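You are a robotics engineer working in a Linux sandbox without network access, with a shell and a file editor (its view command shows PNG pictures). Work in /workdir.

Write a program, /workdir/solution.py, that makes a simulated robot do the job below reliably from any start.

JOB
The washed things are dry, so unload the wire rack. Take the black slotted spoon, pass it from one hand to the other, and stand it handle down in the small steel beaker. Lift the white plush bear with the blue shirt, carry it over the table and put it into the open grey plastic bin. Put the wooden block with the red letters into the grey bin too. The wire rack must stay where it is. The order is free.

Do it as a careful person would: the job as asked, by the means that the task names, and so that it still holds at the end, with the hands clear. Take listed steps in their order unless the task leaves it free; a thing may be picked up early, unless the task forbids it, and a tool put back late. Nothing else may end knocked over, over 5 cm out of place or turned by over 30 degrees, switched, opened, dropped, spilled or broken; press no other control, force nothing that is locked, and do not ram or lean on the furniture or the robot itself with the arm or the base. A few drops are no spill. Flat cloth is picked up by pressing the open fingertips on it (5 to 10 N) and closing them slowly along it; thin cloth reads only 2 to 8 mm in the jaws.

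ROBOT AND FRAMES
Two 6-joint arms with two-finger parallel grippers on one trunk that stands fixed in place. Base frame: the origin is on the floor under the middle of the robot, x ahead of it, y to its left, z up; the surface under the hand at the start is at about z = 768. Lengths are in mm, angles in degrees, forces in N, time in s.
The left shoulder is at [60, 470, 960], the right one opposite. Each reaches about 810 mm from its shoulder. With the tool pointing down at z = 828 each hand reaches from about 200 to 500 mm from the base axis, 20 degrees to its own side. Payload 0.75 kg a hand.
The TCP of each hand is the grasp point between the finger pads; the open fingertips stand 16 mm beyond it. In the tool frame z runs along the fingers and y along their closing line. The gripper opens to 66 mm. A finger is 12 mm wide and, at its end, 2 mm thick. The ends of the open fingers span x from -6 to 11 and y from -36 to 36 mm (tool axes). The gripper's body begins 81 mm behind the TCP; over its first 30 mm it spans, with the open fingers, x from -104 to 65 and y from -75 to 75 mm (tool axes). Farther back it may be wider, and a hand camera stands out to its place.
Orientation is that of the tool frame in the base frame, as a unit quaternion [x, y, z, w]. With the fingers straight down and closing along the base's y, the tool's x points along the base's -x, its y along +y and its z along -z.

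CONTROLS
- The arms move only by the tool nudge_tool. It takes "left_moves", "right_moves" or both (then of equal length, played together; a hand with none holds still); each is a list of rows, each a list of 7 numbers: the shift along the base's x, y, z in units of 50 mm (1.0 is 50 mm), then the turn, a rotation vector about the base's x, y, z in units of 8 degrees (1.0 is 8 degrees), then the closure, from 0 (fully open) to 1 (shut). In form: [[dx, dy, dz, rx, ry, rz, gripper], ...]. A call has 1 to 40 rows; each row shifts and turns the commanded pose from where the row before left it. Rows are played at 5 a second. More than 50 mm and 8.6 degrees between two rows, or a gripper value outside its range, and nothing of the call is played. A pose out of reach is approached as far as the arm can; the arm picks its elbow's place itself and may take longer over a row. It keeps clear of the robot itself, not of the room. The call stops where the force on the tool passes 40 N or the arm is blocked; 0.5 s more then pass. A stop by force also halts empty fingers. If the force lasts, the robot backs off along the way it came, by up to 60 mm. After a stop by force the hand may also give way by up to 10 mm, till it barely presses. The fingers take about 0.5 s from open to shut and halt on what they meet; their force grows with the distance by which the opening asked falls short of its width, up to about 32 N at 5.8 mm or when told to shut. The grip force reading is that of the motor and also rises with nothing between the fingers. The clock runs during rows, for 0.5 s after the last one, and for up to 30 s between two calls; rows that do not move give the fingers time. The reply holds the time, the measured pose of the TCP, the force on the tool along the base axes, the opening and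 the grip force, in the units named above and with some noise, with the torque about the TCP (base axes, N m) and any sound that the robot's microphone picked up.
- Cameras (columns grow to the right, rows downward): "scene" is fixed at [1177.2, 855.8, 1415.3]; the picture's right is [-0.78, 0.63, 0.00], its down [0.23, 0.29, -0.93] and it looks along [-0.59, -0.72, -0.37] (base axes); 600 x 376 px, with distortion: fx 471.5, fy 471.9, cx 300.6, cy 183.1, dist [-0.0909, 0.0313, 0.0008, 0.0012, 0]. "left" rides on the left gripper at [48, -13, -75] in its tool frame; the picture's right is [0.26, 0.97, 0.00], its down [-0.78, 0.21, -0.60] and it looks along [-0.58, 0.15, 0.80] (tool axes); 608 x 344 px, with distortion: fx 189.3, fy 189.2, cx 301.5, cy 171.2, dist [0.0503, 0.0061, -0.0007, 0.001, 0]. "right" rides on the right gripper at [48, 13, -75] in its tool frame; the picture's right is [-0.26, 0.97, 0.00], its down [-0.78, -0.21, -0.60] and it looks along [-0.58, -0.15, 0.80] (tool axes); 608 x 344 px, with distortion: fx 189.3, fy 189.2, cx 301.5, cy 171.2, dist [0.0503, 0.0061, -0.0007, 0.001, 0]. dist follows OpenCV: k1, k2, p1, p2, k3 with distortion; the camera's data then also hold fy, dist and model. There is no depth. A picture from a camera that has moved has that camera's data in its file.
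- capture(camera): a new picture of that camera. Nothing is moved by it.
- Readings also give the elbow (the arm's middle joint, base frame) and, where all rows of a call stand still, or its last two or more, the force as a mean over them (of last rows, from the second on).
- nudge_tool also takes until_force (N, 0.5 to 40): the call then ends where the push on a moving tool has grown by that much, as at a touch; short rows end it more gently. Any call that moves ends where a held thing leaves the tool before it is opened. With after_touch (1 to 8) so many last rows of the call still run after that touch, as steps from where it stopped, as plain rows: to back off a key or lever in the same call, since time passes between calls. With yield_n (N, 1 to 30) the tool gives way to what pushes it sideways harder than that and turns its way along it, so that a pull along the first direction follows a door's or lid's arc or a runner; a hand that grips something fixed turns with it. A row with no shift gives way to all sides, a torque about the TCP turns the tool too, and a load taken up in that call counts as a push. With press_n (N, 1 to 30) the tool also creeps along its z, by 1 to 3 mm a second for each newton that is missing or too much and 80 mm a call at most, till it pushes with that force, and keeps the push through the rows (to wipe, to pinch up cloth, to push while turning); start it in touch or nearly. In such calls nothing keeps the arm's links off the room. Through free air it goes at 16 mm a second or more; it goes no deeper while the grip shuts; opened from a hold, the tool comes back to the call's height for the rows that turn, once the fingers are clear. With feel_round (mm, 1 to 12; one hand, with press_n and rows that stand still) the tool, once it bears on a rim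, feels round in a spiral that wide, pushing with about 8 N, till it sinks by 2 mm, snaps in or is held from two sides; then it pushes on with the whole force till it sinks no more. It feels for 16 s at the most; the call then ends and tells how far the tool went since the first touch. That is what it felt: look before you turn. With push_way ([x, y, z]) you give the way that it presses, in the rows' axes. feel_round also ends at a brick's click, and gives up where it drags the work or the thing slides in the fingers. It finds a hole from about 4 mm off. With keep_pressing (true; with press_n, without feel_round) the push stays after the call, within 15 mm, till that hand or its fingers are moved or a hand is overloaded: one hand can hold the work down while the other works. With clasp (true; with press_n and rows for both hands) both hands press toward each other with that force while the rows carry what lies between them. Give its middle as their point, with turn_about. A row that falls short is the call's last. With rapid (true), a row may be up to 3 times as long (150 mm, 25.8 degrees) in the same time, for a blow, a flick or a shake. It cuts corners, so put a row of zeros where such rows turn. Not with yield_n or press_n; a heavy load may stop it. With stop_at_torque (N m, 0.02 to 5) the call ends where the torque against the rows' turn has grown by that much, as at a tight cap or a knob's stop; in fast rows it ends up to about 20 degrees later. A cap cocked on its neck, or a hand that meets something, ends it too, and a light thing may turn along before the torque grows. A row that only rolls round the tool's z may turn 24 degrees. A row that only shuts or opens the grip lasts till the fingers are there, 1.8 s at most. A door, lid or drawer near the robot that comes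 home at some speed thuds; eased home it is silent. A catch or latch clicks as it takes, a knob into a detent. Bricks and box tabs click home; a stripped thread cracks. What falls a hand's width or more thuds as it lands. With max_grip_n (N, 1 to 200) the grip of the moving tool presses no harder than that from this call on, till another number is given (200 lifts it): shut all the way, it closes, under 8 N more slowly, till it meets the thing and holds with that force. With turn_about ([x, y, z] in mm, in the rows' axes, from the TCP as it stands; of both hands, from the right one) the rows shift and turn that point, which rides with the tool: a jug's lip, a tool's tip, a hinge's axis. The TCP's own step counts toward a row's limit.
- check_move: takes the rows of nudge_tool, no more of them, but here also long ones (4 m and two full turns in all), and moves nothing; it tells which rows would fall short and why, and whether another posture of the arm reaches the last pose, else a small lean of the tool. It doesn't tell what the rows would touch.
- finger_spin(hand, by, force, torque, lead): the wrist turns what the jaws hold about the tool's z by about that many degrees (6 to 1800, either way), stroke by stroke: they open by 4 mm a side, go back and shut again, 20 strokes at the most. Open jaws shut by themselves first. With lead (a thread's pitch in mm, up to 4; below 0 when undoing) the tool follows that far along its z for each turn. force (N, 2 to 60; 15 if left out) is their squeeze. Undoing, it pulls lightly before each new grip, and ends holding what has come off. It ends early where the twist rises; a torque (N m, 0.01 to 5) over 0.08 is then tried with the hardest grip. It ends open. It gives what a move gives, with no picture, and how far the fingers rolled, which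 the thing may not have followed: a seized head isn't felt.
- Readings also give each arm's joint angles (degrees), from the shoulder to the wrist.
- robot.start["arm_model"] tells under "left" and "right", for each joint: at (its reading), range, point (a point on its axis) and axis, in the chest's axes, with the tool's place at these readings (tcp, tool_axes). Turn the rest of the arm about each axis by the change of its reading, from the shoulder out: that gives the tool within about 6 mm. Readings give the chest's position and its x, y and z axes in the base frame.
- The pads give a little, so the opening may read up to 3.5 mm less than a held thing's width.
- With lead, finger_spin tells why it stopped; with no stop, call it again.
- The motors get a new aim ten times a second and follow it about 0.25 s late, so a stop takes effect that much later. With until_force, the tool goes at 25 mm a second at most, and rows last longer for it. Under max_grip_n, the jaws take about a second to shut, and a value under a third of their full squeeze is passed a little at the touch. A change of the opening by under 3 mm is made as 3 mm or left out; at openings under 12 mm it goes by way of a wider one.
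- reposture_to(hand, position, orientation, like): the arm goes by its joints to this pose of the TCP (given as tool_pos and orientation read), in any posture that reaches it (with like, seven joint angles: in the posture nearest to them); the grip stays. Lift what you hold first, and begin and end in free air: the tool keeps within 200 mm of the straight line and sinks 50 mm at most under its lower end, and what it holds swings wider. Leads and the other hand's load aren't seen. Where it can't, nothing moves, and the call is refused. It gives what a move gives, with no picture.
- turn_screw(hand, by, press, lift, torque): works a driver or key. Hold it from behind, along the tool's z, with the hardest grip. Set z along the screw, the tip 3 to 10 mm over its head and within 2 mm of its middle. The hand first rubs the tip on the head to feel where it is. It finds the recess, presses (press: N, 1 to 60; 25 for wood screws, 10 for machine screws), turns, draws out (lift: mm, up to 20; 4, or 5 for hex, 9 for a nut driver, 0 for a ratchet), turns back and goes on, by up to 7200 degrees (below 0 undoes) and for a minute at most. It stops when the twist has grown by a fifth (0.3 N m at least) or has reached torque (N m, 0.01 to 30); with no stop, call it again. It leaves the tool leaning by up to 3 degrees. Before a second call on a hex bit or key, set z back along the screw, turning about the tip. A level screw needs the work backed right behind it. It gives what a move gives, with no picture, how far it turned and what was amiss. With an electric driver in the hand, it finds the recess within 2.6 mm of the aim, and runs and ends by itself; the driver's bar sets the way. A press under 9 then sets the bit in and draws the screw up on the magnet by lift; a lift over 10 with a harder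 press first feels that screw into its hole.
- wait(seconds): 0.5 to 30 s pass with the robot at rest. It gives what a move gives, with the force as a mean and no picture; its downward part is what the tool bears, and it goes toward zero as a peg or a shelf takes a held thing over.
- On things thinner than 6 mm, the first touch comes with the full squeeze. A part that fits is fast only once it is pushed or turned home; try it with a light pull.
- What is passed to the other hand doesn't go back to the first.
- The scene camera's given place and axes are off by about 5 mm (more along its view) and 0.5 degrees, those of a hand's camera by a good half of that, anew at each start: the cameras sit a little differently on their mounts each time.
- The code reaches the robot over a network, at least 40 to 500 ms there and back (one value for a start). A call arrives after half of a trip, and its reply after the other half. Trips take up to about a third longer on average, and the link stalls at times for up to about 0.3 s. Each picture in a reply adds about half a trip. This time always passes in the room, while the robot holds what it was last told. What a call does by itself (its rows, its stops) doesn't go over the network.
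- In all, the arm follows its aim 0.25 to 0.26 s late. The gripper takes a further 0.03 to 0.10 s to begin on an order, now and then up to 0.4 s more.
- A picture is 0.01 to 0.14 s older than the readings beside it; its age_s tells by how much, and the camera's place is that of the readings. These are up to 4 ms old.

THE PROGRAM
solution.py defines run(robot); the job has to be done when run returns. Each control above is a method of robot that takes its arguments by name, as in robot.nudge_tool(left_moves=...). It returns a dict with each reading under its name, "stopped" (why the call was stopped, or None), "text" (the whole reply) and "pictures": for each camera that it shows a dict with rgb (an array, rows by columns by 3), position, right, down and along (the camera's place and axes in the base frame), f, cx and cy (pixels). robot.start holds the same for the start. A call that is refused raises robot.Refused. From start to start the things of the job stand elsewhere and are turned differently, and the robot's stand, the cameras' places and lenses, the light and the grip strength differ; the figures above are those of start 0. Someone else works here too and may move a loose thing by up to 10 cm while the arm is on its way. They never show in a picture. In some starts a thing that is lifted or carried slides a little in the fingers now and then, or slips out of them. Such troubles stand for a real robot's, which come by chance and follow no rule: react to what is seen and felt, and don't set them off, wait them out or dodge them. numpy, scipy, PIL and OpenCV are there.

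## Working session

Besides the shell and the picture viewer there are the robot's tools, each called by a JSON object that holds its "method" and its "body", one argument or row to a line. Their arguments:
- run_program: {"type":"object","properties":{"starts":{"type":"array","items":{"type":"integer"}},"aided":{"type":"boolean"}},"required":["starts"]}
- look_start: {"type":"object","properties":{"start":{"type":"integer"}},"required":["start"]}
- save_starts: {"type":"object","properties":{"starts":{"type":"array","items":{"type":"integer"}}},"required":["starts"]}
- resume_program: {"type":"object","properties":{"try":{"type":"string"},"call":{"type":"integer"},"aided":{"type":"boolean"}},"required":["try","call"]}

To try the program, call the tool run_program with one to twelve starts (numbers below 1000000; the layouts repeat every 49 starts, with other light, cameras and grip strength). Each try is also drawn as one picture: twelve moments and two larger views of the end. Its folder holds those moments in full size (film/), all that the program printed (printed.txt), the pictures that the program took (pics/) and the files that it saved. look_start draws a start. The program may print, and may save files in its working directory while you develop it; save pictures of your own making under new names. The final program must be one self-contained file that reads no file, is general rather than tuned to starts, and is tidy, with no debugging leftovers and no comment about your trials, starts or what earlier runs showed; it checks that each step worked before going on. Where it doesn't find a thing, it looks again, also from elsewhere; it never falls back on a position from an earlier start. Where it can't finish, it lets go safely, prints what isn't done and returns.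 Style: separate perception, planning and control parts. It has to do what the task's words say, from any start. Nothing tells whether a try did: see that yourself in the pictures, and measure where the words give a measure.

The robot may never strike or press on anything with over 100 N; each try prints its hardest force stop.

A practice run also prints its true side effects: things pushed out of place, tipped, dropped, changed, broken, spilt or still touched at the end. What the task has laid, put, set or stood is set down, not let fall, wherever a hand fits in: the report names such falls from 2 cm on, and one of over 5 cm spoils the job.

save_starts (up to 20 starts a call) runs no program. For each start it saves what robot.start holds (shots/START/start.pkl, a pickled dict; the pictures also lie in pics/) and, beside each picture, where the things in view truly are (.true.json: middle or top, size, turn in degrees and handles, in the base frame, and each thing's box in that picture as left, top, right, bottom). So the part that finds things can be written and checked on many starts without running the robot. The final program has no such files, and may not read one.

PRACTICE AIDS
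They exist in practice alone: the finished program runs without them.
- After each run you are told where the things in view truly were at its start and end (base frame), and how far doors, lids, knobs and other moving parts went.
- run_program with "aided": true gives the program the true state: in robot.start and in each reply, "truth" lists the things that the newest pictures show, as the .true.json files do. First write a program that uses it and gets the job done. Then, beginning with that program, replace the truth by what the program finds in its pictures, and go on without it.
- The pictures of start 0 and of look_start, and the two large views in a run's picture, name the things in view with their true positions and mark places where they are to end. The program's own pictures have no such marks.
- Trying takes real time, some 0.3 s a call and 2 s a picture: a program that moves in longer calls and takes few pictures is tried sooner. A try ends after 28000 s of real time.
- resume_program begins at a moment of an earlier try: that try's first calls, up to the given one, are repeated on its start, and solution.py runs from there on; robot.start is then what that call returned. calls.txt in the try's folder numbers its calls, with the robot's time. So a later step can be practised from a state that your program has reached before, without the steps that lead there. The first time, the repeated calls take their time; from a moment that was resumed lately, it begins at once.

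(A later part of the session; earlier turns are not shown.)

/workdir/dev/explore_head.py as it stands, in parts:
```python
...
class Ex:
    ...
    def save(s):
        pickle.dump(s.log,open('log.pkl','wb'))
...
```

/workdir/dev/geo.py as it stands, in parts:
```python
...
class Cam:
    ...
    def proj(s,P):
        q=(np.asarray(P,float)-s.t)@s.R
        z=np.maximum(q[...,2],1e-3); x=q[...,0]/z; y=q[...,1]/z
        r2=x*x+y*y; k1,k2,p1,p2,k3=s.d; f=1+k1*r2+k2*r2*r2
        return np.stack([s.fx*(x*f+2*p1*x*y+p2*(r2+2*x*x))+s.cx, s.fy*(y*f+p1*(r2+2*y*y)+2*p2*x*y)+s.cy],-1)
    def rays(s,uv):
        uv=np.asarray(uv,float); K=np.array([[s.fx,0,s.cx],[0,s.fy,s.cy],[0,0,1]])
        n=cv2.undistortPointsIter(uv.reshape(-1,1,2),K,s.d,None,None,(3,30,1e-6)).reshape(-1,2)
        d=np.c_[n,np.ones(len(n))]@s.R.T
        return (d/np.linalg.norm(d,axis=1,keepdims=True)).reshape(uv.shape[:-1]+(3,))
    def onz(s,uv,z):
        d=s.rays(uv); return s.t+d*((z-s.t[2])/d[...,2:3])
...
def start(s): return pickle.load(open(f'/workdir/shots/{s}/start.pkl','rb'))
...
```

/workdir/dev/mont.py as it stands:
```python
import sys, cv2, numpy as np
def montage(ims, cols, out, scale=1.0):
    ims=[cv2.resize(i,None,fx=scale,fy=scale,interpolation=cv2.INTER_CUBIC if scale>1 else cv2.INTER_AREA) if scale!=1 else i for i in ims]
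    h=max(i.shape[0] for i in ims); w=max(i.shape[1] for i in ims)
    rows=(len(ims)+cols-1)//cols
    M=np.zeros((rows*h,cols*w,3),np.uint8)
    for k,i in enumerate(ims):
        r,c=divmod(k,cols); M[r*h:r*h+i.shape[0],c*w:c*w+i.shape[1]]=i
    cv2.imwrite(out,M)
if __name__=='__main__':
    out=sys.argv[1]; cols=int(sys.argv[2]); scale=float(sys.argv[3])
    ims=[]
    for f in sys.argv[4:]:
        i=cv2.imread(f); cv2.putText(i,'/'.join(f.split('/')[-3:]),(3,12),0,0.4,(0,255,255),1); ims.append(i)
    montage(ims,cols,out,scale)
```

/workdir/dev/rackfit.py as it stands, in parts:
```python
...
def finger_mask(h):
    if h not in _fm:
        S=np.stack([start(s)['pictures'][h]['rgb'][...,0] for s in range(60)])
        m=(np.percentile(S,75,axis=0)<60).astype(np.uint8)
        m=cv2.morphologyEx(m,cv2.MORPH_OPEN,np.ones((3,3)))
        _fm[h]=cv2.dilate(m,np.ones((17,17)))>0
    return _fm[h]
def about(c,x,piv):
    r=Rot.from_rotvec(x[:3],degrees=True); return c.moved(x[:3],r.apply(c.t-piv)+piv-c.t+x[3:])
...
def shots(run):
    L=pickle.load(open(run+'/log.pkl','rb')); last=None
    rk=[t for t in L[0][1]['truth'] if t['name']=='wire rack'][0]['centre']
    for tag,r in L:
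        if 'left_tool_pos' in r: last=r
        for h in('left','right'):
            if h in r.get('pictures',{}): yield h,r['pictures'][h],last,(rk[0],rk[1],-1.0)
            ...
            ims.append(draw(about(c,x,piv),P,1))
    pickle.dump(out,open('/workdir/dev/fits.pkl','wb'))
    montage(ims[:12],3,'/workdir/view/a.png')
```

View /workdir/view/a.png

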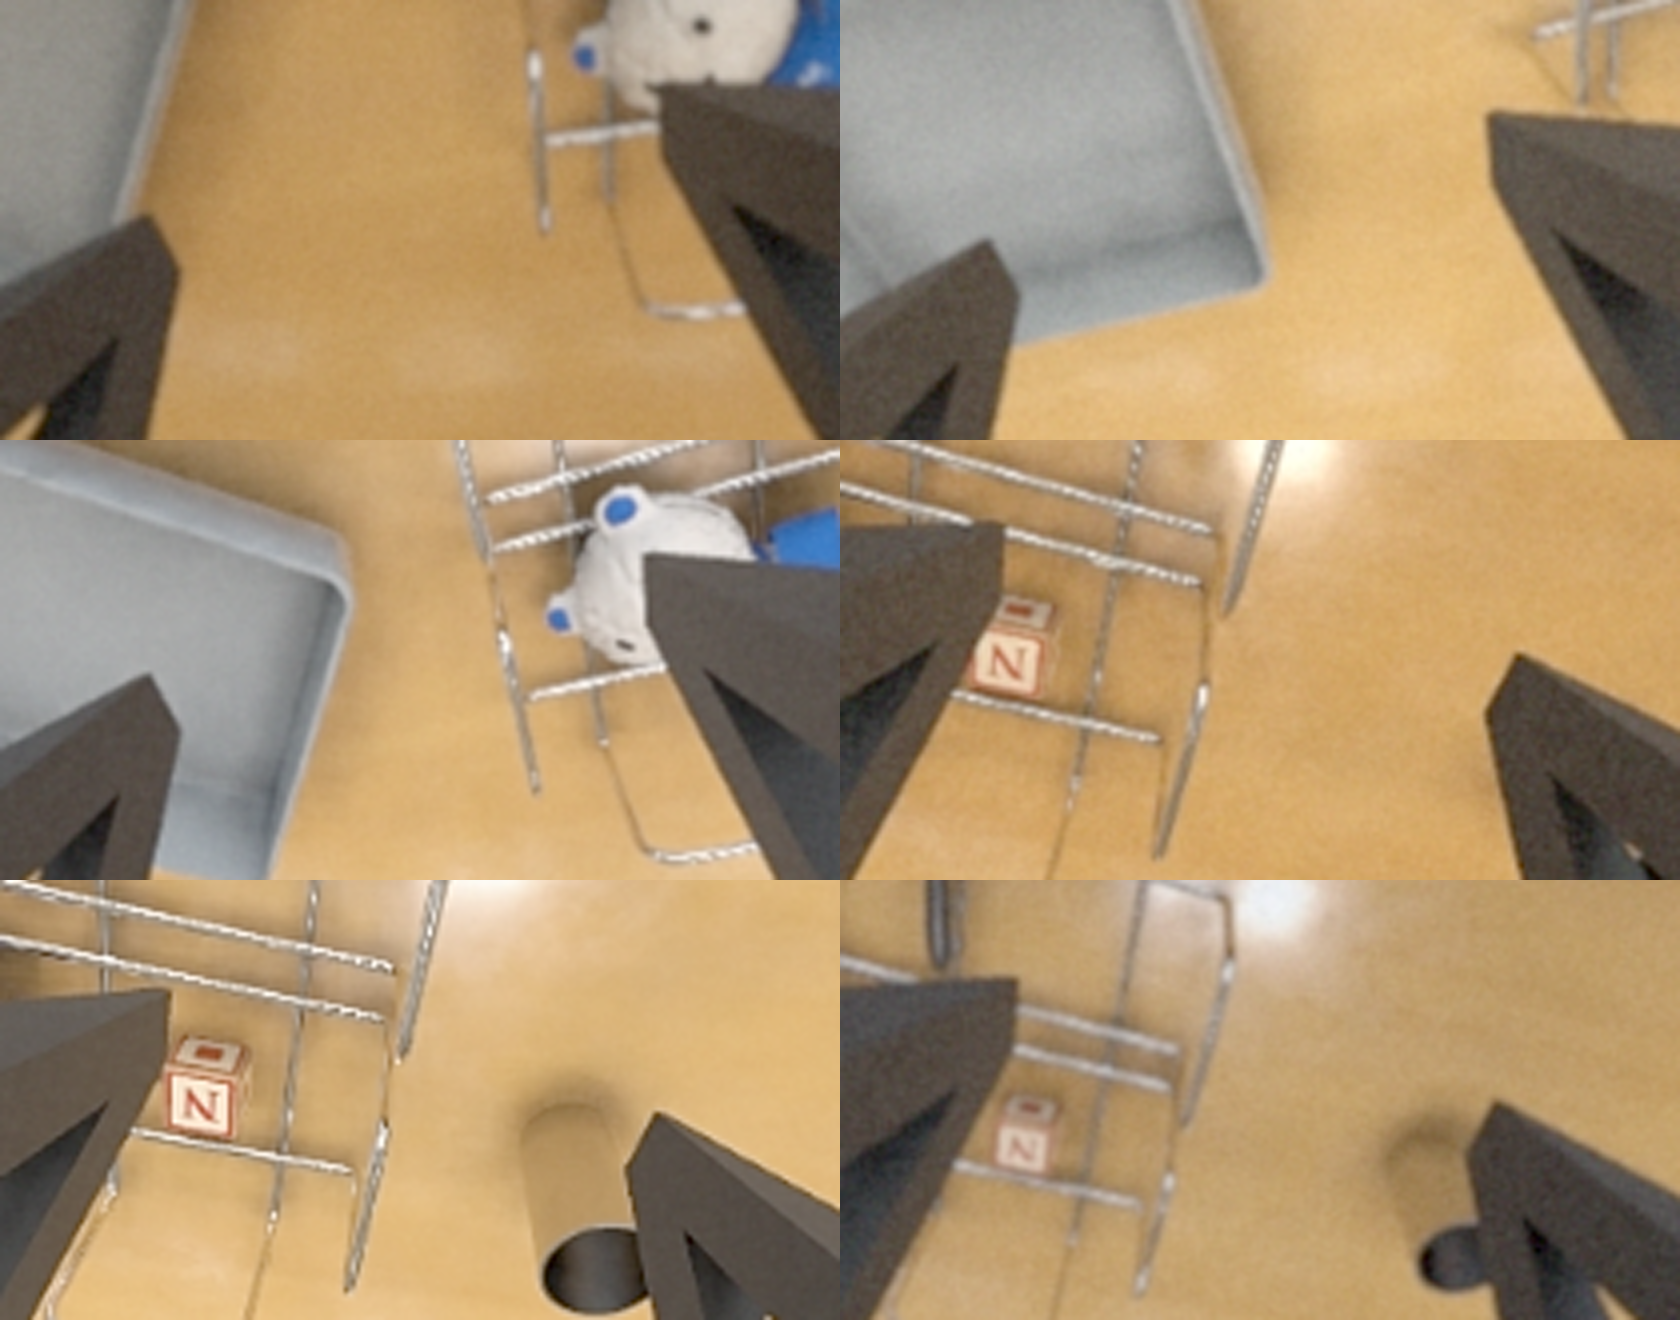

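```bash
cd /workdir; cat > dev/tips.py <<'E'
import sys; sys.path.insert(0,'/workdir/dev')
from geo import *
from scipy.ndimage import map_coordinates
# right-camera polylines (px): long edge, tip corner, tip corner, long edge
POLY=[np.array([[187,175],[237,147],[244.5,160],[233,216.]]),np.array([[430,119],[363,116],[363.5,133],[393,185.]])]
def lines(img,poly):
    g=cv2.GaussianBlur(np.minimum(img[...,0].astype(np.float32),130),(0,0),.6)
    sg=np.sign(np.cross(poly[1]-poly[0],poly[2]-poly[1]))
    segs=[]
    for a,b,m in zip(poly[:-1],poly[1:],[20,6,20]):
        t=(np.arange(m)+1.5)/(m+2); d=(b-a)/np.linalg.norm(b-a); n=np.array([d[1],-d[0]])*sg
        segs.append((a+t[:,None]*(b-a),n))
    P=np.concatenate([s[0] for s in segs]); N=np.concatenate([np.tile(s[1],(len(s[0]),1)) for s in segs])
    S=np.stack(np.meshgrid(np.arange(-16,17),np.arange(-16,17)),-1).reshape(-1,1,2)
    f=lambda U:map_coordinates(g,[U[...,1],U[...,0]],order=1)
    sh=S[(f(P+S+2*N)-f(P+S-2*N)).sum(1).argmax(),0]
    g=cv2.GaussianBlur(img[...,0].astype(np.float32),(0,0),.6); out=[]
    for p,n in segs:
        o=np.arange(-4,4.01,.1); U=p[:,None]+sh+o[None,:,None]*n; d=f(U+.7*n)-f(U-.7*n); k=d.argmax(1); ok=d.max(1)>12
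        if ok.sum()<4: return None
        l=cv2.fitLine(U[np.arange(len(p)),k][ok].astype(np.float32),cv2.DIST_HUBER,0.3,.01,.01).ravel(); out.append(l)
    def X(a,b): return a[2:]+a[:2]*np.linalg.solve(np.c_[a[:2],-b[:2]],b[2:]-a[2:])[0]
    B,C=X(out[0],out[1]),X(out[1],out[2])
    u=out[0][:2]*np.sign(out[0][:2]@(poly[0]-poly[1])); v=out[2][:2]*np.sign(out[2][:2]@(poly[3]-poly[2]))
    return np.array([B+u*60,B,C,C+v*60])
import warnings; warnings.simplefilter('ignore')
for h in ['right','left']:
    sg=1 if h=='right' else -1
    p=dict(start(0)['pictures'][h]); p.update(position=[48.2,13*sg,-75],right=[-.2561*sg,.9667,0],down=[-.7757,-.2056*sg,-.5967],along=[-.5768,-.1528*sg,.8025]); c=Cam(p)
    for k,poly in enumerate(POLY):
        if h=='left': poly=np.c_[603-poly[:,0],poly[:,1]]
        A=[lines(start(s)['pictures'][h]['rgb'],poly) for s in range(60)]; A=np.array([a for a in A if a is not None])
        m=np.median(A,0); print(h,k,len(A),m.round(1).tolist(),'sd',A.std(0)[1])
        print('  on z=16',c.onz(m[1:3],16).round(1).tolist(),' rays',c.rays(m).round(4).tolist())
E
python3 dev/tips.py; python3 - <<'E'
import sys; sys.path.insert(0,'/workdir/dev')
from rackfit import *
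for run in ['runs/005_start1','runs/005_start9']:
  A={'left':[],'right':[]}
  for h,p,r,rk in shots(run):
    c=Cam(p); R=Rot.from_quat(r[h+'_orientation']).as_matrix(); A[h].append(R.T@(c.t-r[h+'_tool_pos']))
  for h in A: print(h,A[h][0],np.mean(A[h][1:],0),np.std(A[h][1:],0))
E
```

```text
right 0 59 [[185.4, 173.0], [238.5, 144.8], [246.3, 160.1], [234.7, 218.9]] sd [3.93 2.75]
  on z=16 [[8.7, -32.7, 16.0], [-1.5, -32.8, 16.0]]  rays [[-0.3682, -0.6316, 0.6823], [-0.3618, -0.4182, 0.8332], [-0.4383, -0.404, 0.8029], [-0.6258, -0.4985, 0.5999]]
right 1 57 [[422.0, 116.6], [362.1, 113.1], [363.1, 133.1], [391.7, 185.6]] sd [3.68 3.85]
  on z=16 [[9.1, 32.9, 16.0], [-1.6, 32.8, 16.0]]  rays [[-0.4278, 0.4167, 0.8021], [-0.3868, 0.1973, 0.9008], [-0.4716, 0.1871, 0.8617], [-0.6822, 0.2586, 0.6839]]
left 0 56 [[416.6, 172.0], [363.6, 144.3], [355.3, 159.2], [367.2, 218.0]] sd [3.53 3.1 ]
  on z=16 [[8.8, 32.0, 16.0], [-1.1, 31.7, 16.0]]  rays [[-0.3672, 0.6268, 0.6872], [-0.3617, 0.4133, 0.8356], [-0.4374, 0.3968, 0.807], [-0.6254, 0.4933, 0.6046]]
left 1 60 [[179.4, 115.4], [239.3, 112.7], [238.2, 132.7], [210.1, 185.4]] sd [4.21 4.01]
  on z=16 [[9.1, -33.7, 16.0], [-1.6, -33.7, 16.0]]  rays [[-0.4236, -0.4236, 0.8007], [-0.3862, -0.205, 0.8994], [-0.4707, -0.1955, 0.8603], [-0.6815, -0.2643, 0.6824]]
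left [ 47.78 -12.99 -75.48] [ 47.55 -12.55 -75.34] [0.21 0.23 0.19]
right [ 49.83  11.25 -74.93] [ 49.4   12.42 -75.37] [0.33 1.04 0.34]
left [ 48.53 -12.59 -75.37] [ 48.26 -12.92 -75.37] [0.21 0.25 0.13]
right [ 47.47  13.44 -74.9 ] [ 47.24  12.78 -74.64] [0.29 0.72 0.25]
```

```bash
cd /workdir; cat > dev/carve.py <<'E'
import sys; sys.path.insert(0,'/workdir/dev')
from rackfit import *
from mont import montage
F=pickle.load(open('/workdir/dev/fits.pkl','rb'))
def carve(X,Y,Z,test,minv=8):
    G=np.stack(np.meshgrid(X,Y,Z,indexing='ij'),-1).reshape(-1,3); yes=np.zeros(len(G)); n=np.zeros(len(G))
    for f in F:
        h=f[1]; c=about(Cam(f[2]),f[5],np.array(f[3][h+'_tool_pos'])); P=G+[f[4][0],f[4][1],768]
        uv=c.proj(P).round().astype(int); ok=((P-c.t)@c.R[:,2]>30)&(uv>=0).all(1)&(uv<[608,344]).all(1)
        ok[ok]=~finger_mask(h)[uv[ok,1],uv[ok,0]]; m=test(c.rgb); n+=ok; yes[ok]+=m[uv[ok,1],uv[ok,0]]
    return (yes/np.maximum(n,minv)).reshape(len(X),len(Y),len(Z))
def bear(rgb):
    f=rgb.astype(np.float32)+8; return (f[...,2]/f[...,0]>0.66)
def blue(rgb):
    f=rgb.astype(np.float32)+8; return (f[...,2]/f[...,0]>1.5)
X=np.arange(-30,141,1.5);Y=np.arange(-160,51,1.5);Z=np.arange(0,81,2.)
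A=carve(X,Y,Z,bear); B=carve(X,Y,Z,blue); np.save('/workdir/dev/bear.npy',A)
ims=[]
for z in [10,18,26,34,42,50,58,66]:
    k=list(Z).index(z); a=np.clip((A[:,:,k]-.7)/.3,0,1); b=B[:,:,k]
    im=cv2.resize((np.stack([a,a*(1-b),a*(1-b)],-1)*255).astype(np.uint8),None,fx=3,fy=3,interpolation=cv2.INTER_LINEAR)
    for x in range(-20,141,20): cv2.line(im,(0,int((x+30)*2)),(999,int((x+30)*2)),(0,90,0),1); cv2.putText(im,str(x),(0,int((x+30)*2)),0,.35,(0,255,255))
    for y in range(-140,51,20): cv2.line(im,(int((y+160)*2),0),(int((y+160)*2),999),(0,90,0),1); cv2.putText(im,str(y),(int((y+160)*2),10),0,.35,(0,255,255))
    cv2.putText(im,'z%d'%z,(330,330),0,.7,(0,255,255),2); ims.append(im)
montage(ims,4,'/workdir/view/a.png')
def dark(rgb):
    f=rgb.astype(np.float32); return f[...,0]<75
X=np.arange(-250,-10,1.);Y=np.arange(-25,55,1.);Z=np.arange(-5,40,1.)
A=carve(X,Y,Z,dark,4); np.save('/workdir/dev/spoon.npy',A)
for x in range(-245,-15,10):
    s=A[list(X).index(x)]; m=s>max(.6,s.max()*.85)
    if m.any(): j,k=np.nonzero(m); print(x,round(s.max(),2),'y',Y[j].min(),Y[j].max(),Y[j].mean().round(1),'z',Z[k].min(),Z[k].max(),Z[k].mean().round(1))
E
python3 dev/carve.py
```

```text
-245 1.0 y -25.0 54.0 10.9 z -5.0 39.0 19.0
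-235 1.0 y -25.0 54.0 10.2 z -5.0 39.0 22.2
-225 1.0 y -25.0 51.0 2.1 z -3.0 39.0 29.6
-215 0.94 y -25.0 28.0 5.3 z -5.0 39.0 11.6
-205 1.0 y -9.0 20.0 3.5 z -5.0 9.0 1.4
-195 0.92 y -6.0 29.0 13.2 z -5.0 19.0 5.2
-185 0.96 y -5.0 30.0 7.2 z -5.0 9.0 0.8
-175 0.97 y -2.0 29.0 13.0 z -5.0 12.0 2.1
-165 0.91 y 2.0 28.0 15.2 z -5.0 18.0 3.6
-155 0.94 y 7.0 25.0 15.8 z -4.0 14.0 3.6
-145 1.0 y 13.0 21.0 17.1 z -1.0 11.0 4.8
-135 0.91 y 15.0 22.0 19.0 z 1.0 11.0 6.4
-125 0.96 y 16.0 23.0 19.3 z 5.0 13.0 9.2
-115 0.98 y 17.0 25.0 21.2 z 4.0 16.0 10.3
-105 0.98 y 17.0 26.0 22.1 z 0.0 17.0 9.5
-95 0.98 y 18.0 27.0 22.9 z -1.0 19.0 10.9
-85 0.98 y 20.0 28.0 24.0 z 7.0 19.0 13.5
-75 0.95 y 21.0 30.0 24.7 z 8.0 21.0 15.1
-65 0.95 y 22.0 31.0 25.4 z 13.0 24.0 17.8
-55 0.97 y 23.0 32.0 26.2 z 12.0 25.0 18.7
-45 0.97 y 24.0 33.0 27.6 z 16.0 25.0 20.8
-35 0.92 y 26.0 33.0 28.1 z 19.0 27.0 22.6/workdir/dev/carve.py:9: RuntimeWarning: invalid value encountered in cast
  uv=c.proj(P).round().astype(int); ok=((P-c.t)@c.R[:,2]>30)&(uv>=0).all(1)&(uv<[608,344]).all(1)
```

View /workdir/view/a.png

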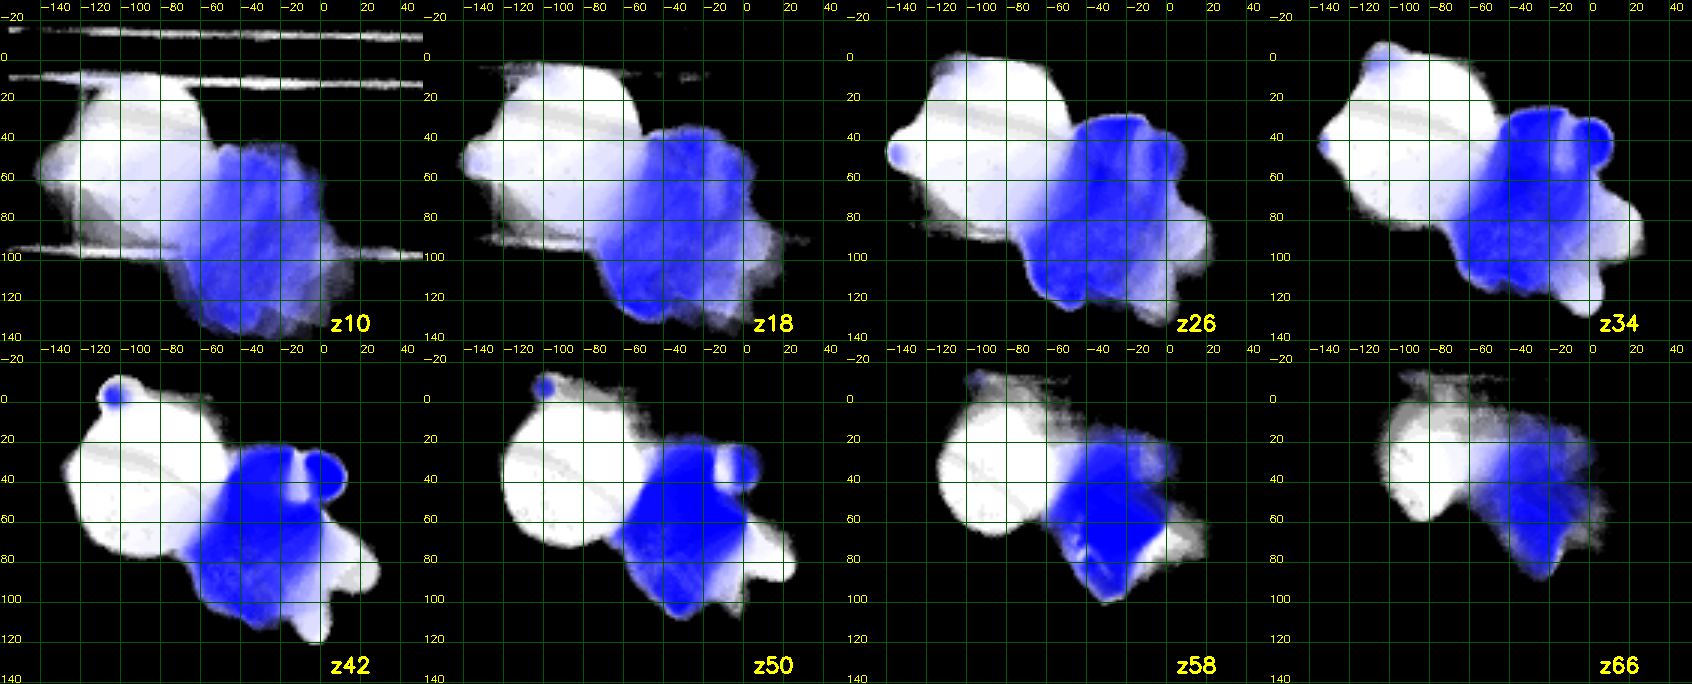

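```bash
cd /workdir; python3 - <<'E'
import sys,re; sys.path.insert(0,'/workdir/dev')
from geo import *; from kin import Kin
np.set_printoptions(precision=1,suppress=True,linewidth=200)
for run in ['runs/005_start1','runs/005_start9']:
    L=pickle.load(open(run+'/log.pkl','rb')); K={h:Kin(L[0][1],h) for h in('left','right')}
    gos=[r for t,r in L if t=='go']; lines=[l for l in open(run+'/printed.txt') if l.startswith('go')]
    prev={h:np.array(L[0][1][h+'_joint angles']) for h in K}
    for r,l in zip(gos,lines):
        h=l.split()[1]; v=[np.array(x.split(),float) for x in re.findall(r'\[([^\]]*)\]',l)[:3]]
        R=Rot.from_quat(r[h+'_orientation']); Rc=Rot.from_rotvec(v[2],degrees=True).inv()*R
        qc,D=K[h].ik(v[0],Rc); q,_=K[h].ik(r[h+'_tool_pos'],R); J=[0,1,3,4,5,6]
        print(h[0],'D%3d'%D,'dq',(qc-prev[h])[J].round().astype(int),'e',(q-qc)[J],'dz',v[1][2]); prev[h]=qc
E
```

```text
l D420 dq [-29 -51  70   0 -19 -29] e [-0.1  0.4 -1.2  0.4  0.9 -0. ] dz 3.9
r D576 dq [ 22  28 -40   0  11  22] e [-0.1 -0.3  0.6 -0.1 -0.4  0.1] dz -0.7
r D505 dq [  3  -8  31   0 -23   3] e [-0.2  1.4  0.1 -0.1  0.2  0.1] dz -11.5
r D474 dq [  6   0  10   0 -10   6] e [-0.2  1.   0.5 -0.2  0.   0. ] dz -10.0
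r D420 dq [ 16  -6  15 -22 -12  26] e [ 0.3  1.2  0.4 -0.7  0.   0.5] dz -9.4
r D456 dq [-11  -2 -10   3   8 -15] e [ 0.5  1.2  0.9 -0.7 -0.3  0.6] dz -13.0
r D479 dq [-9  8 -7  1 -4 -9] e [ 0.4 -0.7  1.2 -0.5  0.1  0.6] dz -0.4
r D458 dq [-12   1   6   6  -7 -13] e [ 0.3 -0.9  0.6 -0.4 -0.2  0.6] dz 4.1
r D423 dq [ -5 -12  10  15  -7 -57] e [ 0.1  1.2  0.3  0.4 -0.1  0. ] dz -10.6
r D457 dq [  7   0 -10  -3  20   8] e [-0.4  0.9  1.1  0.6 -0.6 -0.3] dz -12.8
r D423 dq [  9   5   9  -2 -14  10] e [-0.4 -0.8  0.4  0.6 -0.1 -0.6] dz 4.0
r D390 dq [-16  -6   8  22  -4 -73] e [-0.5  1.4 -0.4  1.   0.8 -0.8] dz -7.3
r D443 dq [-14   2 -14   0  16 -10] e [-0.3 -0.2  0.4  1.2  0.7 -0.3] dz 0.2
r D365 dq [-23   4  20  33  -5 -47] e [-0.2 -0.3 -0.6 -0.3  1.1  0.6] dz 4.7
r D431 dq [ 22   0 -17 -29  -8  55] e [-0.6 -0.2  0.5  1.1  0.5 -0.9] dz -0.0
r D250 dq [ 48 -30  42 -73 -21 140] e [ 0.   0.  -0.1  0.3 -0.  -0.7] dz 0.1
r D529 dq [-18  43 -73  49  52  21] e [ 0.6 -0.5  0.7 -1.   0.   0.4] dz 0.4
r D402 dq [-39 -40  39   0   1 -84] e [ 0.3  0.6 -0.5  0.1  0.1  0.4] dz -0.1
r D402 dq [0 0 0 0 0 0] e [ 0.2  0.6 -0.5  0.1  0.2  0.4] dz -0.2
l D584 dq [ 31  55 -62  -5 -13 -14] e [-0.6 -1.1  1.4  1.4 -0.2 -0.7] dz 3.2
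l D580 dq [9 2 2 1 6 8] e [-0.4 -1.5  1.9  0.9 -0.7 -0.5] dz 4.7
l D523 dq [-10 -15  28  16 -19 -60] e [-0.4  1.9 -1.   1.   2.2 -0.3] dz -13.5
l D570 dq [ -8   6 -21   1  17  -5] e [-0.4  0.1 -1.   1.2  2.2 -0.2] dz 4.6
l D438 dq [-14 -14  48  42 -33 -49] e [-0.5  1.7 -1.2 -1.1  3.   1.5] dz -9.5
l D558 dq [ 13  15 -42 -43  19  61] e [-0.7 -0.3 -0.3  1.6  1.5 -1.2] dz 4.6
l D454 dq [ 34 -18  37 -56 -17 108] e [-0.2  0.   0.5  0.7 -0.7 -1. ] dz -4.3
l D420 dq [-54 -31   9  43  40 -49] e [-0.4 -0.2 -0.6  0.7  1.  -0.4] dz 4.0
l D420 dq [-33 -31  50   0 -19 -33] e [-0.5  0.5 -0.9  0.5  0.9 -0.4] dz 1.9
r D542 dq [ 18  25 -22   0  -4  18] e [ 0.1 -0.7  1.2 -0.4 -0.6 -0. ] dz -0.7
r D515 dq [  6  -1  10   0 -10   6] e [ 0.2  0.2  0.2 -0.5  0.1  0.1] dz -2.6
r D465 dq [ 14  -6  16 -21 -13  23] e [ 0.2  1.8 -0.2 -0.6  0.6  0.4] dz -12.3
r D497 dq [-10  -2 -10   2   8 -14] e [ 0.5  1.4  0.9 -0.6 -0.2  0.5] dz -15.9
r D518 dq [-9  7 -7  1 -3 -8] e [ 0.3 -0.8  1.3 -0.4 -0.1  0.3] dz -0.5
r D492 dq [-11  -1   9   6  -8 -11] e [ 0.2 -0.2  0.7 -0.4 -0.3  0.4] dz -1.2
r D453 dq [ -4 -13  12  13 -10 -54] e [-0.2  1.4  0.2  0.8 -0.1 -0.9] dz -12.8
r D489 dq [  6   1 -11  -1  20   6] e [-0.3  0.8  1.4  0.5 -0.8 -0.4] dz -13.9
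r D462 dq [  9   5   8  -2 -13  10] e [-0.1 -1.   0.6  0.4 -0.4 -0.2] dz 4.6
r D420 dq [-14  -7  11  21  -8 -70] e [-0.4  1.6 -0.3  1.2  0.7 -1. ] dz -10.0
r D464 dq [-14   1 -12   1  15 -10] e [-0.6  0.5  0.5  1.   0.7 -0.8] dz -6.0
r D370 dq [-21   0  25  37 -10 -49] e [-0.2 -0.2 -0.9 -0.5  1.4  0.7] dz 5.9
r D451 dq [ 20   3 -21 -34  -4  58] e [-0.7 -0.4  0.7  1.3  0.6 -1.4] dz 0.2
r D291 dq [ 45 -24  39 -72 -18 137] e [ 0.1  0.4 -0.1  0.5  0.1 -0.9] dz -2.4
r D567 dq [-18  44 -81  50  57  21] e [ 0.6 -0.1  0.3 -1.4  0.3  0.3] dz -0.3
r D402 dq [-42 -50  56   0  -6 -87] e [-0.2  0.7 -0.7  0.3  0.2 -0.1] dz -0.1
r D402 dq [0 0 0 0 0 0] e [-0.2  0.8 -0.8  0.3  0.4 -0.2] dz -0.1
l D592 dq [ 40  60 -68   0   9  40] e [-0.1 -1.6  2.7 -0.1 -1.4 -0.1] dz 1.6
l D549 dq [ 12 -11  26 -20 -18  16] e [-0.   0.9  1.2 -0.1 -0.7 -0.1] dz -15.0
l D591 dq [-22  13 -25   8   7 -26] e [-0.  -2.8  5.3  0.1 -2.5  0.4] dz 0.5
l D545 dq [ -2 -19  27   9 -20 -46] e [-0.4  1.6 -0.   1.1  0.6 -0.8] dz -17.2
l D584 dq [  5   7 -21   1  25   3] e [-0.4 -0.7  1.2  1.  -0.2 -0.6] dz 0.1
l D537 dq [  5  -5  25  -1 -19   6] e [-0.6  1.   1.1  1.3 -0.1 -0.9] dz -16.0
l D484 dq [-11 -11  19  18 -14 -64] e [-0.6  1.7 -0.6  1.3  1.6 -0.9] dz -12.1
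l D536 dq [ -8   5 -19   1  16  -5] e [-0.4  0.2 -0.8  0.9  2.2 -0.1] dz 1.8
l D412 dq [-16  -9  39  43 -25 -50] e [-0.4  1.5 -1.  -1.1  2.4  1.4] dz -7.9
l D524 dq [ 15  11 -34 -42  11  62] e [-0.9 -0.1 -0.1  1.7  1.8 -1.5] dz 0.7
l D408 dq [ 37 -18  35 -61 -15 117] e [-0.5  0.1  0.5  0.6 -0.9 -1.4] dz -4.3
l D420 dq [-52 -22  -3  46  44 -52] e [-0.1 -1.   0.1  0.5  0.8  0.1] dz 4.4
```

```bash
cd /workdir; mkdir -p src; python3 - <<'E'
import numpy as np
np.set_printoptions(precision=1,suppress=True)
far=np.array([[-0.3677, -0.629, 0.685], [-0.3618, -0.416, 0.834], [-0.438, -0.400, 0.805], [-0.6256, -0.496, 0.602]])*[1,-1,1]
near=np.array([[-0.4257, 0.420, 0.8014], [-0.3865, 0.201, 0.900], [-0.4712, 0.191, 0.861], [-0.6818, 0.2615, 0.683]])
for i,j,B in [(0,1,[9,33,16]),(3,2,[-1.5,33,16])]:
    d=np.cross(np.cross(far[i],far[j]),np.cross(near[i],near[j])); print(B+d/d[2]*-25)
E
cat > src/10_geometry.py <<'E'


# ---------------------------------------------------------------- geometry

def unit(v):
    v = np.asarray(v, float)
    return v / (np.linalg.norm(v, axis=-1, keepdims=True) + 1e-12)


def norm(v):
    return float(np.linalg.norm(v))


def turn(rotvec):
    """Rotation matrix of a rotation vector in degrees."""
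    return cv2.Rodrigues(np.radians(np.asarray(rotvec, float)))[0]


def heading(yaw):
    return np.array([np.cos(np.radians(yaw)), np.sin(np.radians(yaw)), 0.0])


def yaw_of(v):
    return float(np.degrees(np.arctan2(v[1], v[0])))


def flat(v):
    return np.array([v[0], v[1], 0.0])


def at_height(v, z):
    return np.array([v[0], v[1], z], float)


def grid(*axes):
    """All combinations of the given values, one a row."""
    return np.stack(np.meshgrid(*axes, indexing="ij"), -1).reshape(-1, len(axes)).astype(float)


def hand_axes(yaw=0.0, lean=0.0, roll=0.0):
    """Tool axes with the fingers down, then leaning toward the heading yaw and rolled sideways."""
    return turn(yaw * UP) @ turn([0, -lean, 0]) @ turn([roll, 0, 0]) @ np.diag([-1.0, 1.0, -1.0])


class Pose:
    """A rigid frame: origin p, and its axes as the columns of R."""

    def __init__(self, p=(0, 0, 0), R=np.eye(3)):
        self.p, self.R = np.array(p, float), np.array(R, float)

    def __matmul__(self, other):
        return Pose(self.apply(other.p), self.R @ other.R)

    def inv(self):
        return Pose(-self.p @ self.R, self.R.T)

    def apply(self, points):
        return np.asarray(points, float) @ self.R.T + self.p

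    def local(self, points):
        return (np.asarray(points, float) - self.p) @ self.R

    def shifted(self, step):
        return Pose(self.p + step, self.R)

    def twisted(self, twist, pivot=None):
        """This frame turned by twist[:3] about the pivot (or its origin), then shifted by twist[3:]."""
        pivot, R = self.p if pivot is None else pivot, turn(twist[:3])
        return Pose(pivot + R @ (self.p - pivot) + twist[3:], R @ self.R)

    def minus(self, other):
        """The twist that takes the other frame to this one."""
        return np.r_[Rotation.from_matrix(self.R @ other.R.T).as_rotvec(degrees=True), self.p - other.p]

    def toward(self, other, share):
        return self.twisted(other.minus(self) * share)


class Kinematics:
    """One arm with its elbow up. Joints: waist, upper arm's rise, elbow, forearm roll, wrist bend, spin."""

    def __init__(self, start, side):
        model = start["arm_model"][side]
        points = np.array(model["point"], float)
        self.shoulder = points[1] + start["chest position"]
        self.upper, self.fore = norm(points[3] - points[1]), norm(points[5] - points[3])
        self.hand = norm(model["tcp"] - points[5])

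    def stretch(self, pose):
        """Distance from the shoulder to the wrist."""
        return norm(pose.p - self.hand * pose.R[:, 2] - self.shoulder)

    def forward(self, q):
        waist = turn(q[0] * UP)
        upper, fore = waist @ turn([0, -q[1], 0]), waist @ turn([0, q[2] - q[1], 0])
        hand = fore @ turn([q[3], 0, 0]) @ turn([0, q[4], 0]) @ turn([q[5], 0, 0])
        p = self.shoulder + self.upper * upper[:, 0] + self.fore * fore[:, 0] + self.hand * hand[:, 0]
        return Pose(p, np.c_[-hand[:, 2], hand[:, 1], hand[:, 0]])

    def inverse(self, pose):
        """Joint angles for a pose; beyond its reach the arm points there, stretched."""
        wrist = pose.p - self.hand * pose.R[:, 2] - self.shoulder
        a, b, d = self.upper, self.fore, norm(wrist)
        at_shoulder, at_wrist = np.degrees(np.arccos(np.clip(
            [(a * a + d * d - b * b) / (2 * a * d), (b * b + d * d - a * a) / (2 * b * d)], -1, 1)))
        waist, rise = yaw_of(wrist), np.degrees(np.arcsin(wrist[2] / d))
        fore = turn(waist * UP) @ turn([0, at_wrist - rise, 0])
        z = pose.R[:, 2] @ fore
        roll, bend = np.degrees([np.arctan2(z[1], -z[2]), np.arccos(np.clip(z[0], -1, 1))])
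        y = pose.R[:, 1] @ fore @ turn([roll, 0, 0]) @ turn([0, bend, 0])
        return np.array([waist, rise + at_shoulder, at_shoulder + at_wrist, roll, bend,
                         np.degrees(np.arctan2(y[2], y[1]))])
E
cat > src/00_head.py <<'E'
"""Unload the wire rack: bear and block into the grey bin, spoon by way of both hands into the beaker.

The parts: geometry, shapes of the things, perception, planning, control, and the job itself.
Lengths are in mm, angles in degrees. The arms' readings are off by some degrees, so each picture
that shows the rack also calibrates them; all places are kept in a frame that is fixed to the rack
and lies close to the base frame.
"""
from functools import cached_property

import cv2
import numpy as np
from scipy.optimize import least_squares
from scipy.spatial.transform import Rotation

TABLE = 768.0
UP = np.array([0.0, 0.0, 1.0])
SIDES = ("right", "left")
OPEN, SHUT = 0.0, 1.0
E
cat > src/15_shapes.py <<'E'


# ---------------------------------------------------------------- shapes

def bent_wire(corners, radii, step):
    """Points and tangents along a closed wire with right-angled, rounded corners."""
    corners, out = np.array(corners, float), []
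    for i, (here, r) in enumerate(zip(corners, radii)):
        after, r_after = corners[(i + 1) % len(radii)], radii[(i + 1) % len(radii)]
        u, v = unit(here - corners[i - 1]), unit(after - here)
        count = max(1, round(1.6 * r / step))
        for t in (np.arange(count) + 0.5) / count * np.pi / 2:
            out.append((here + r * (u * (np.sin(t) - 1) + v * (1 - np.cos(t))), u * np.cos(t) + v * np.sin(t)))
        length = norm(after - here) - r - r_after
        count = round(length / step)
        out += [(here + v * (r + length * (k + 0.5) / count), v) for k in range(count)]
    return out


def rack_wires(step):
    """The rack: two loops of wire each way, their ends bent up. The origin is its middle, on the table."""
    out = []
    for order, half, inner, outer, low in (((0, 1, 2), 143.7, 32.1, 118.8, 2.5), ((1, 0, 2), 161.0, 12.0, 98.5, 7.2)):
        for sign in (-1, 1):
            a, b, top = sign * inner, sign * outer, 108.0
            corners = np.array([(half, a, low), (half, a, top), (half, b, top), (half, b, low),
                                (-half, b, low), (-half, b, top), (-half, a, top), (-half, a, low)])
            out += bent_wire(corners[:, order], [5, 17.5, 17.5, 5] * 2, step)
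    return np.array([o[0] for o in out]), np.array([o[1] for o in out])


RACK_POINTS, RACK_TANGENTS = rack_wires(9.0)


def camera_mount(side):
    """Where a hand's camera is meant to sit, in the tool frame."""
    s = 1 if side == "right" else -1
    axes = np.array([[-0.2561 * s, 0.9667, 0], [-0.7757, -0.2056 * s, -0.5967], [-0.5768, -0.1528 * s, 0.8025]])
    return Pose([48.2, 13.0 * s, -75.0], Rotation.from_matrix(axes.T).as_matrix())


def fingertip_outline(sign, width):
    """A fingertip as its camera sees it: a long edge, the two corners, the other long edge (tool frame)."""
    return (np.array([[12.4, 11.9, -9], [9, 0, 16], [-1.5, 0, 16], [-5, 0, -9]]) + [0, width / 2, 0]) * [1, sign, 1]
E
```

```text
[14.  44.5 -9. ]
[-10.7  35.6  -9. ]
```

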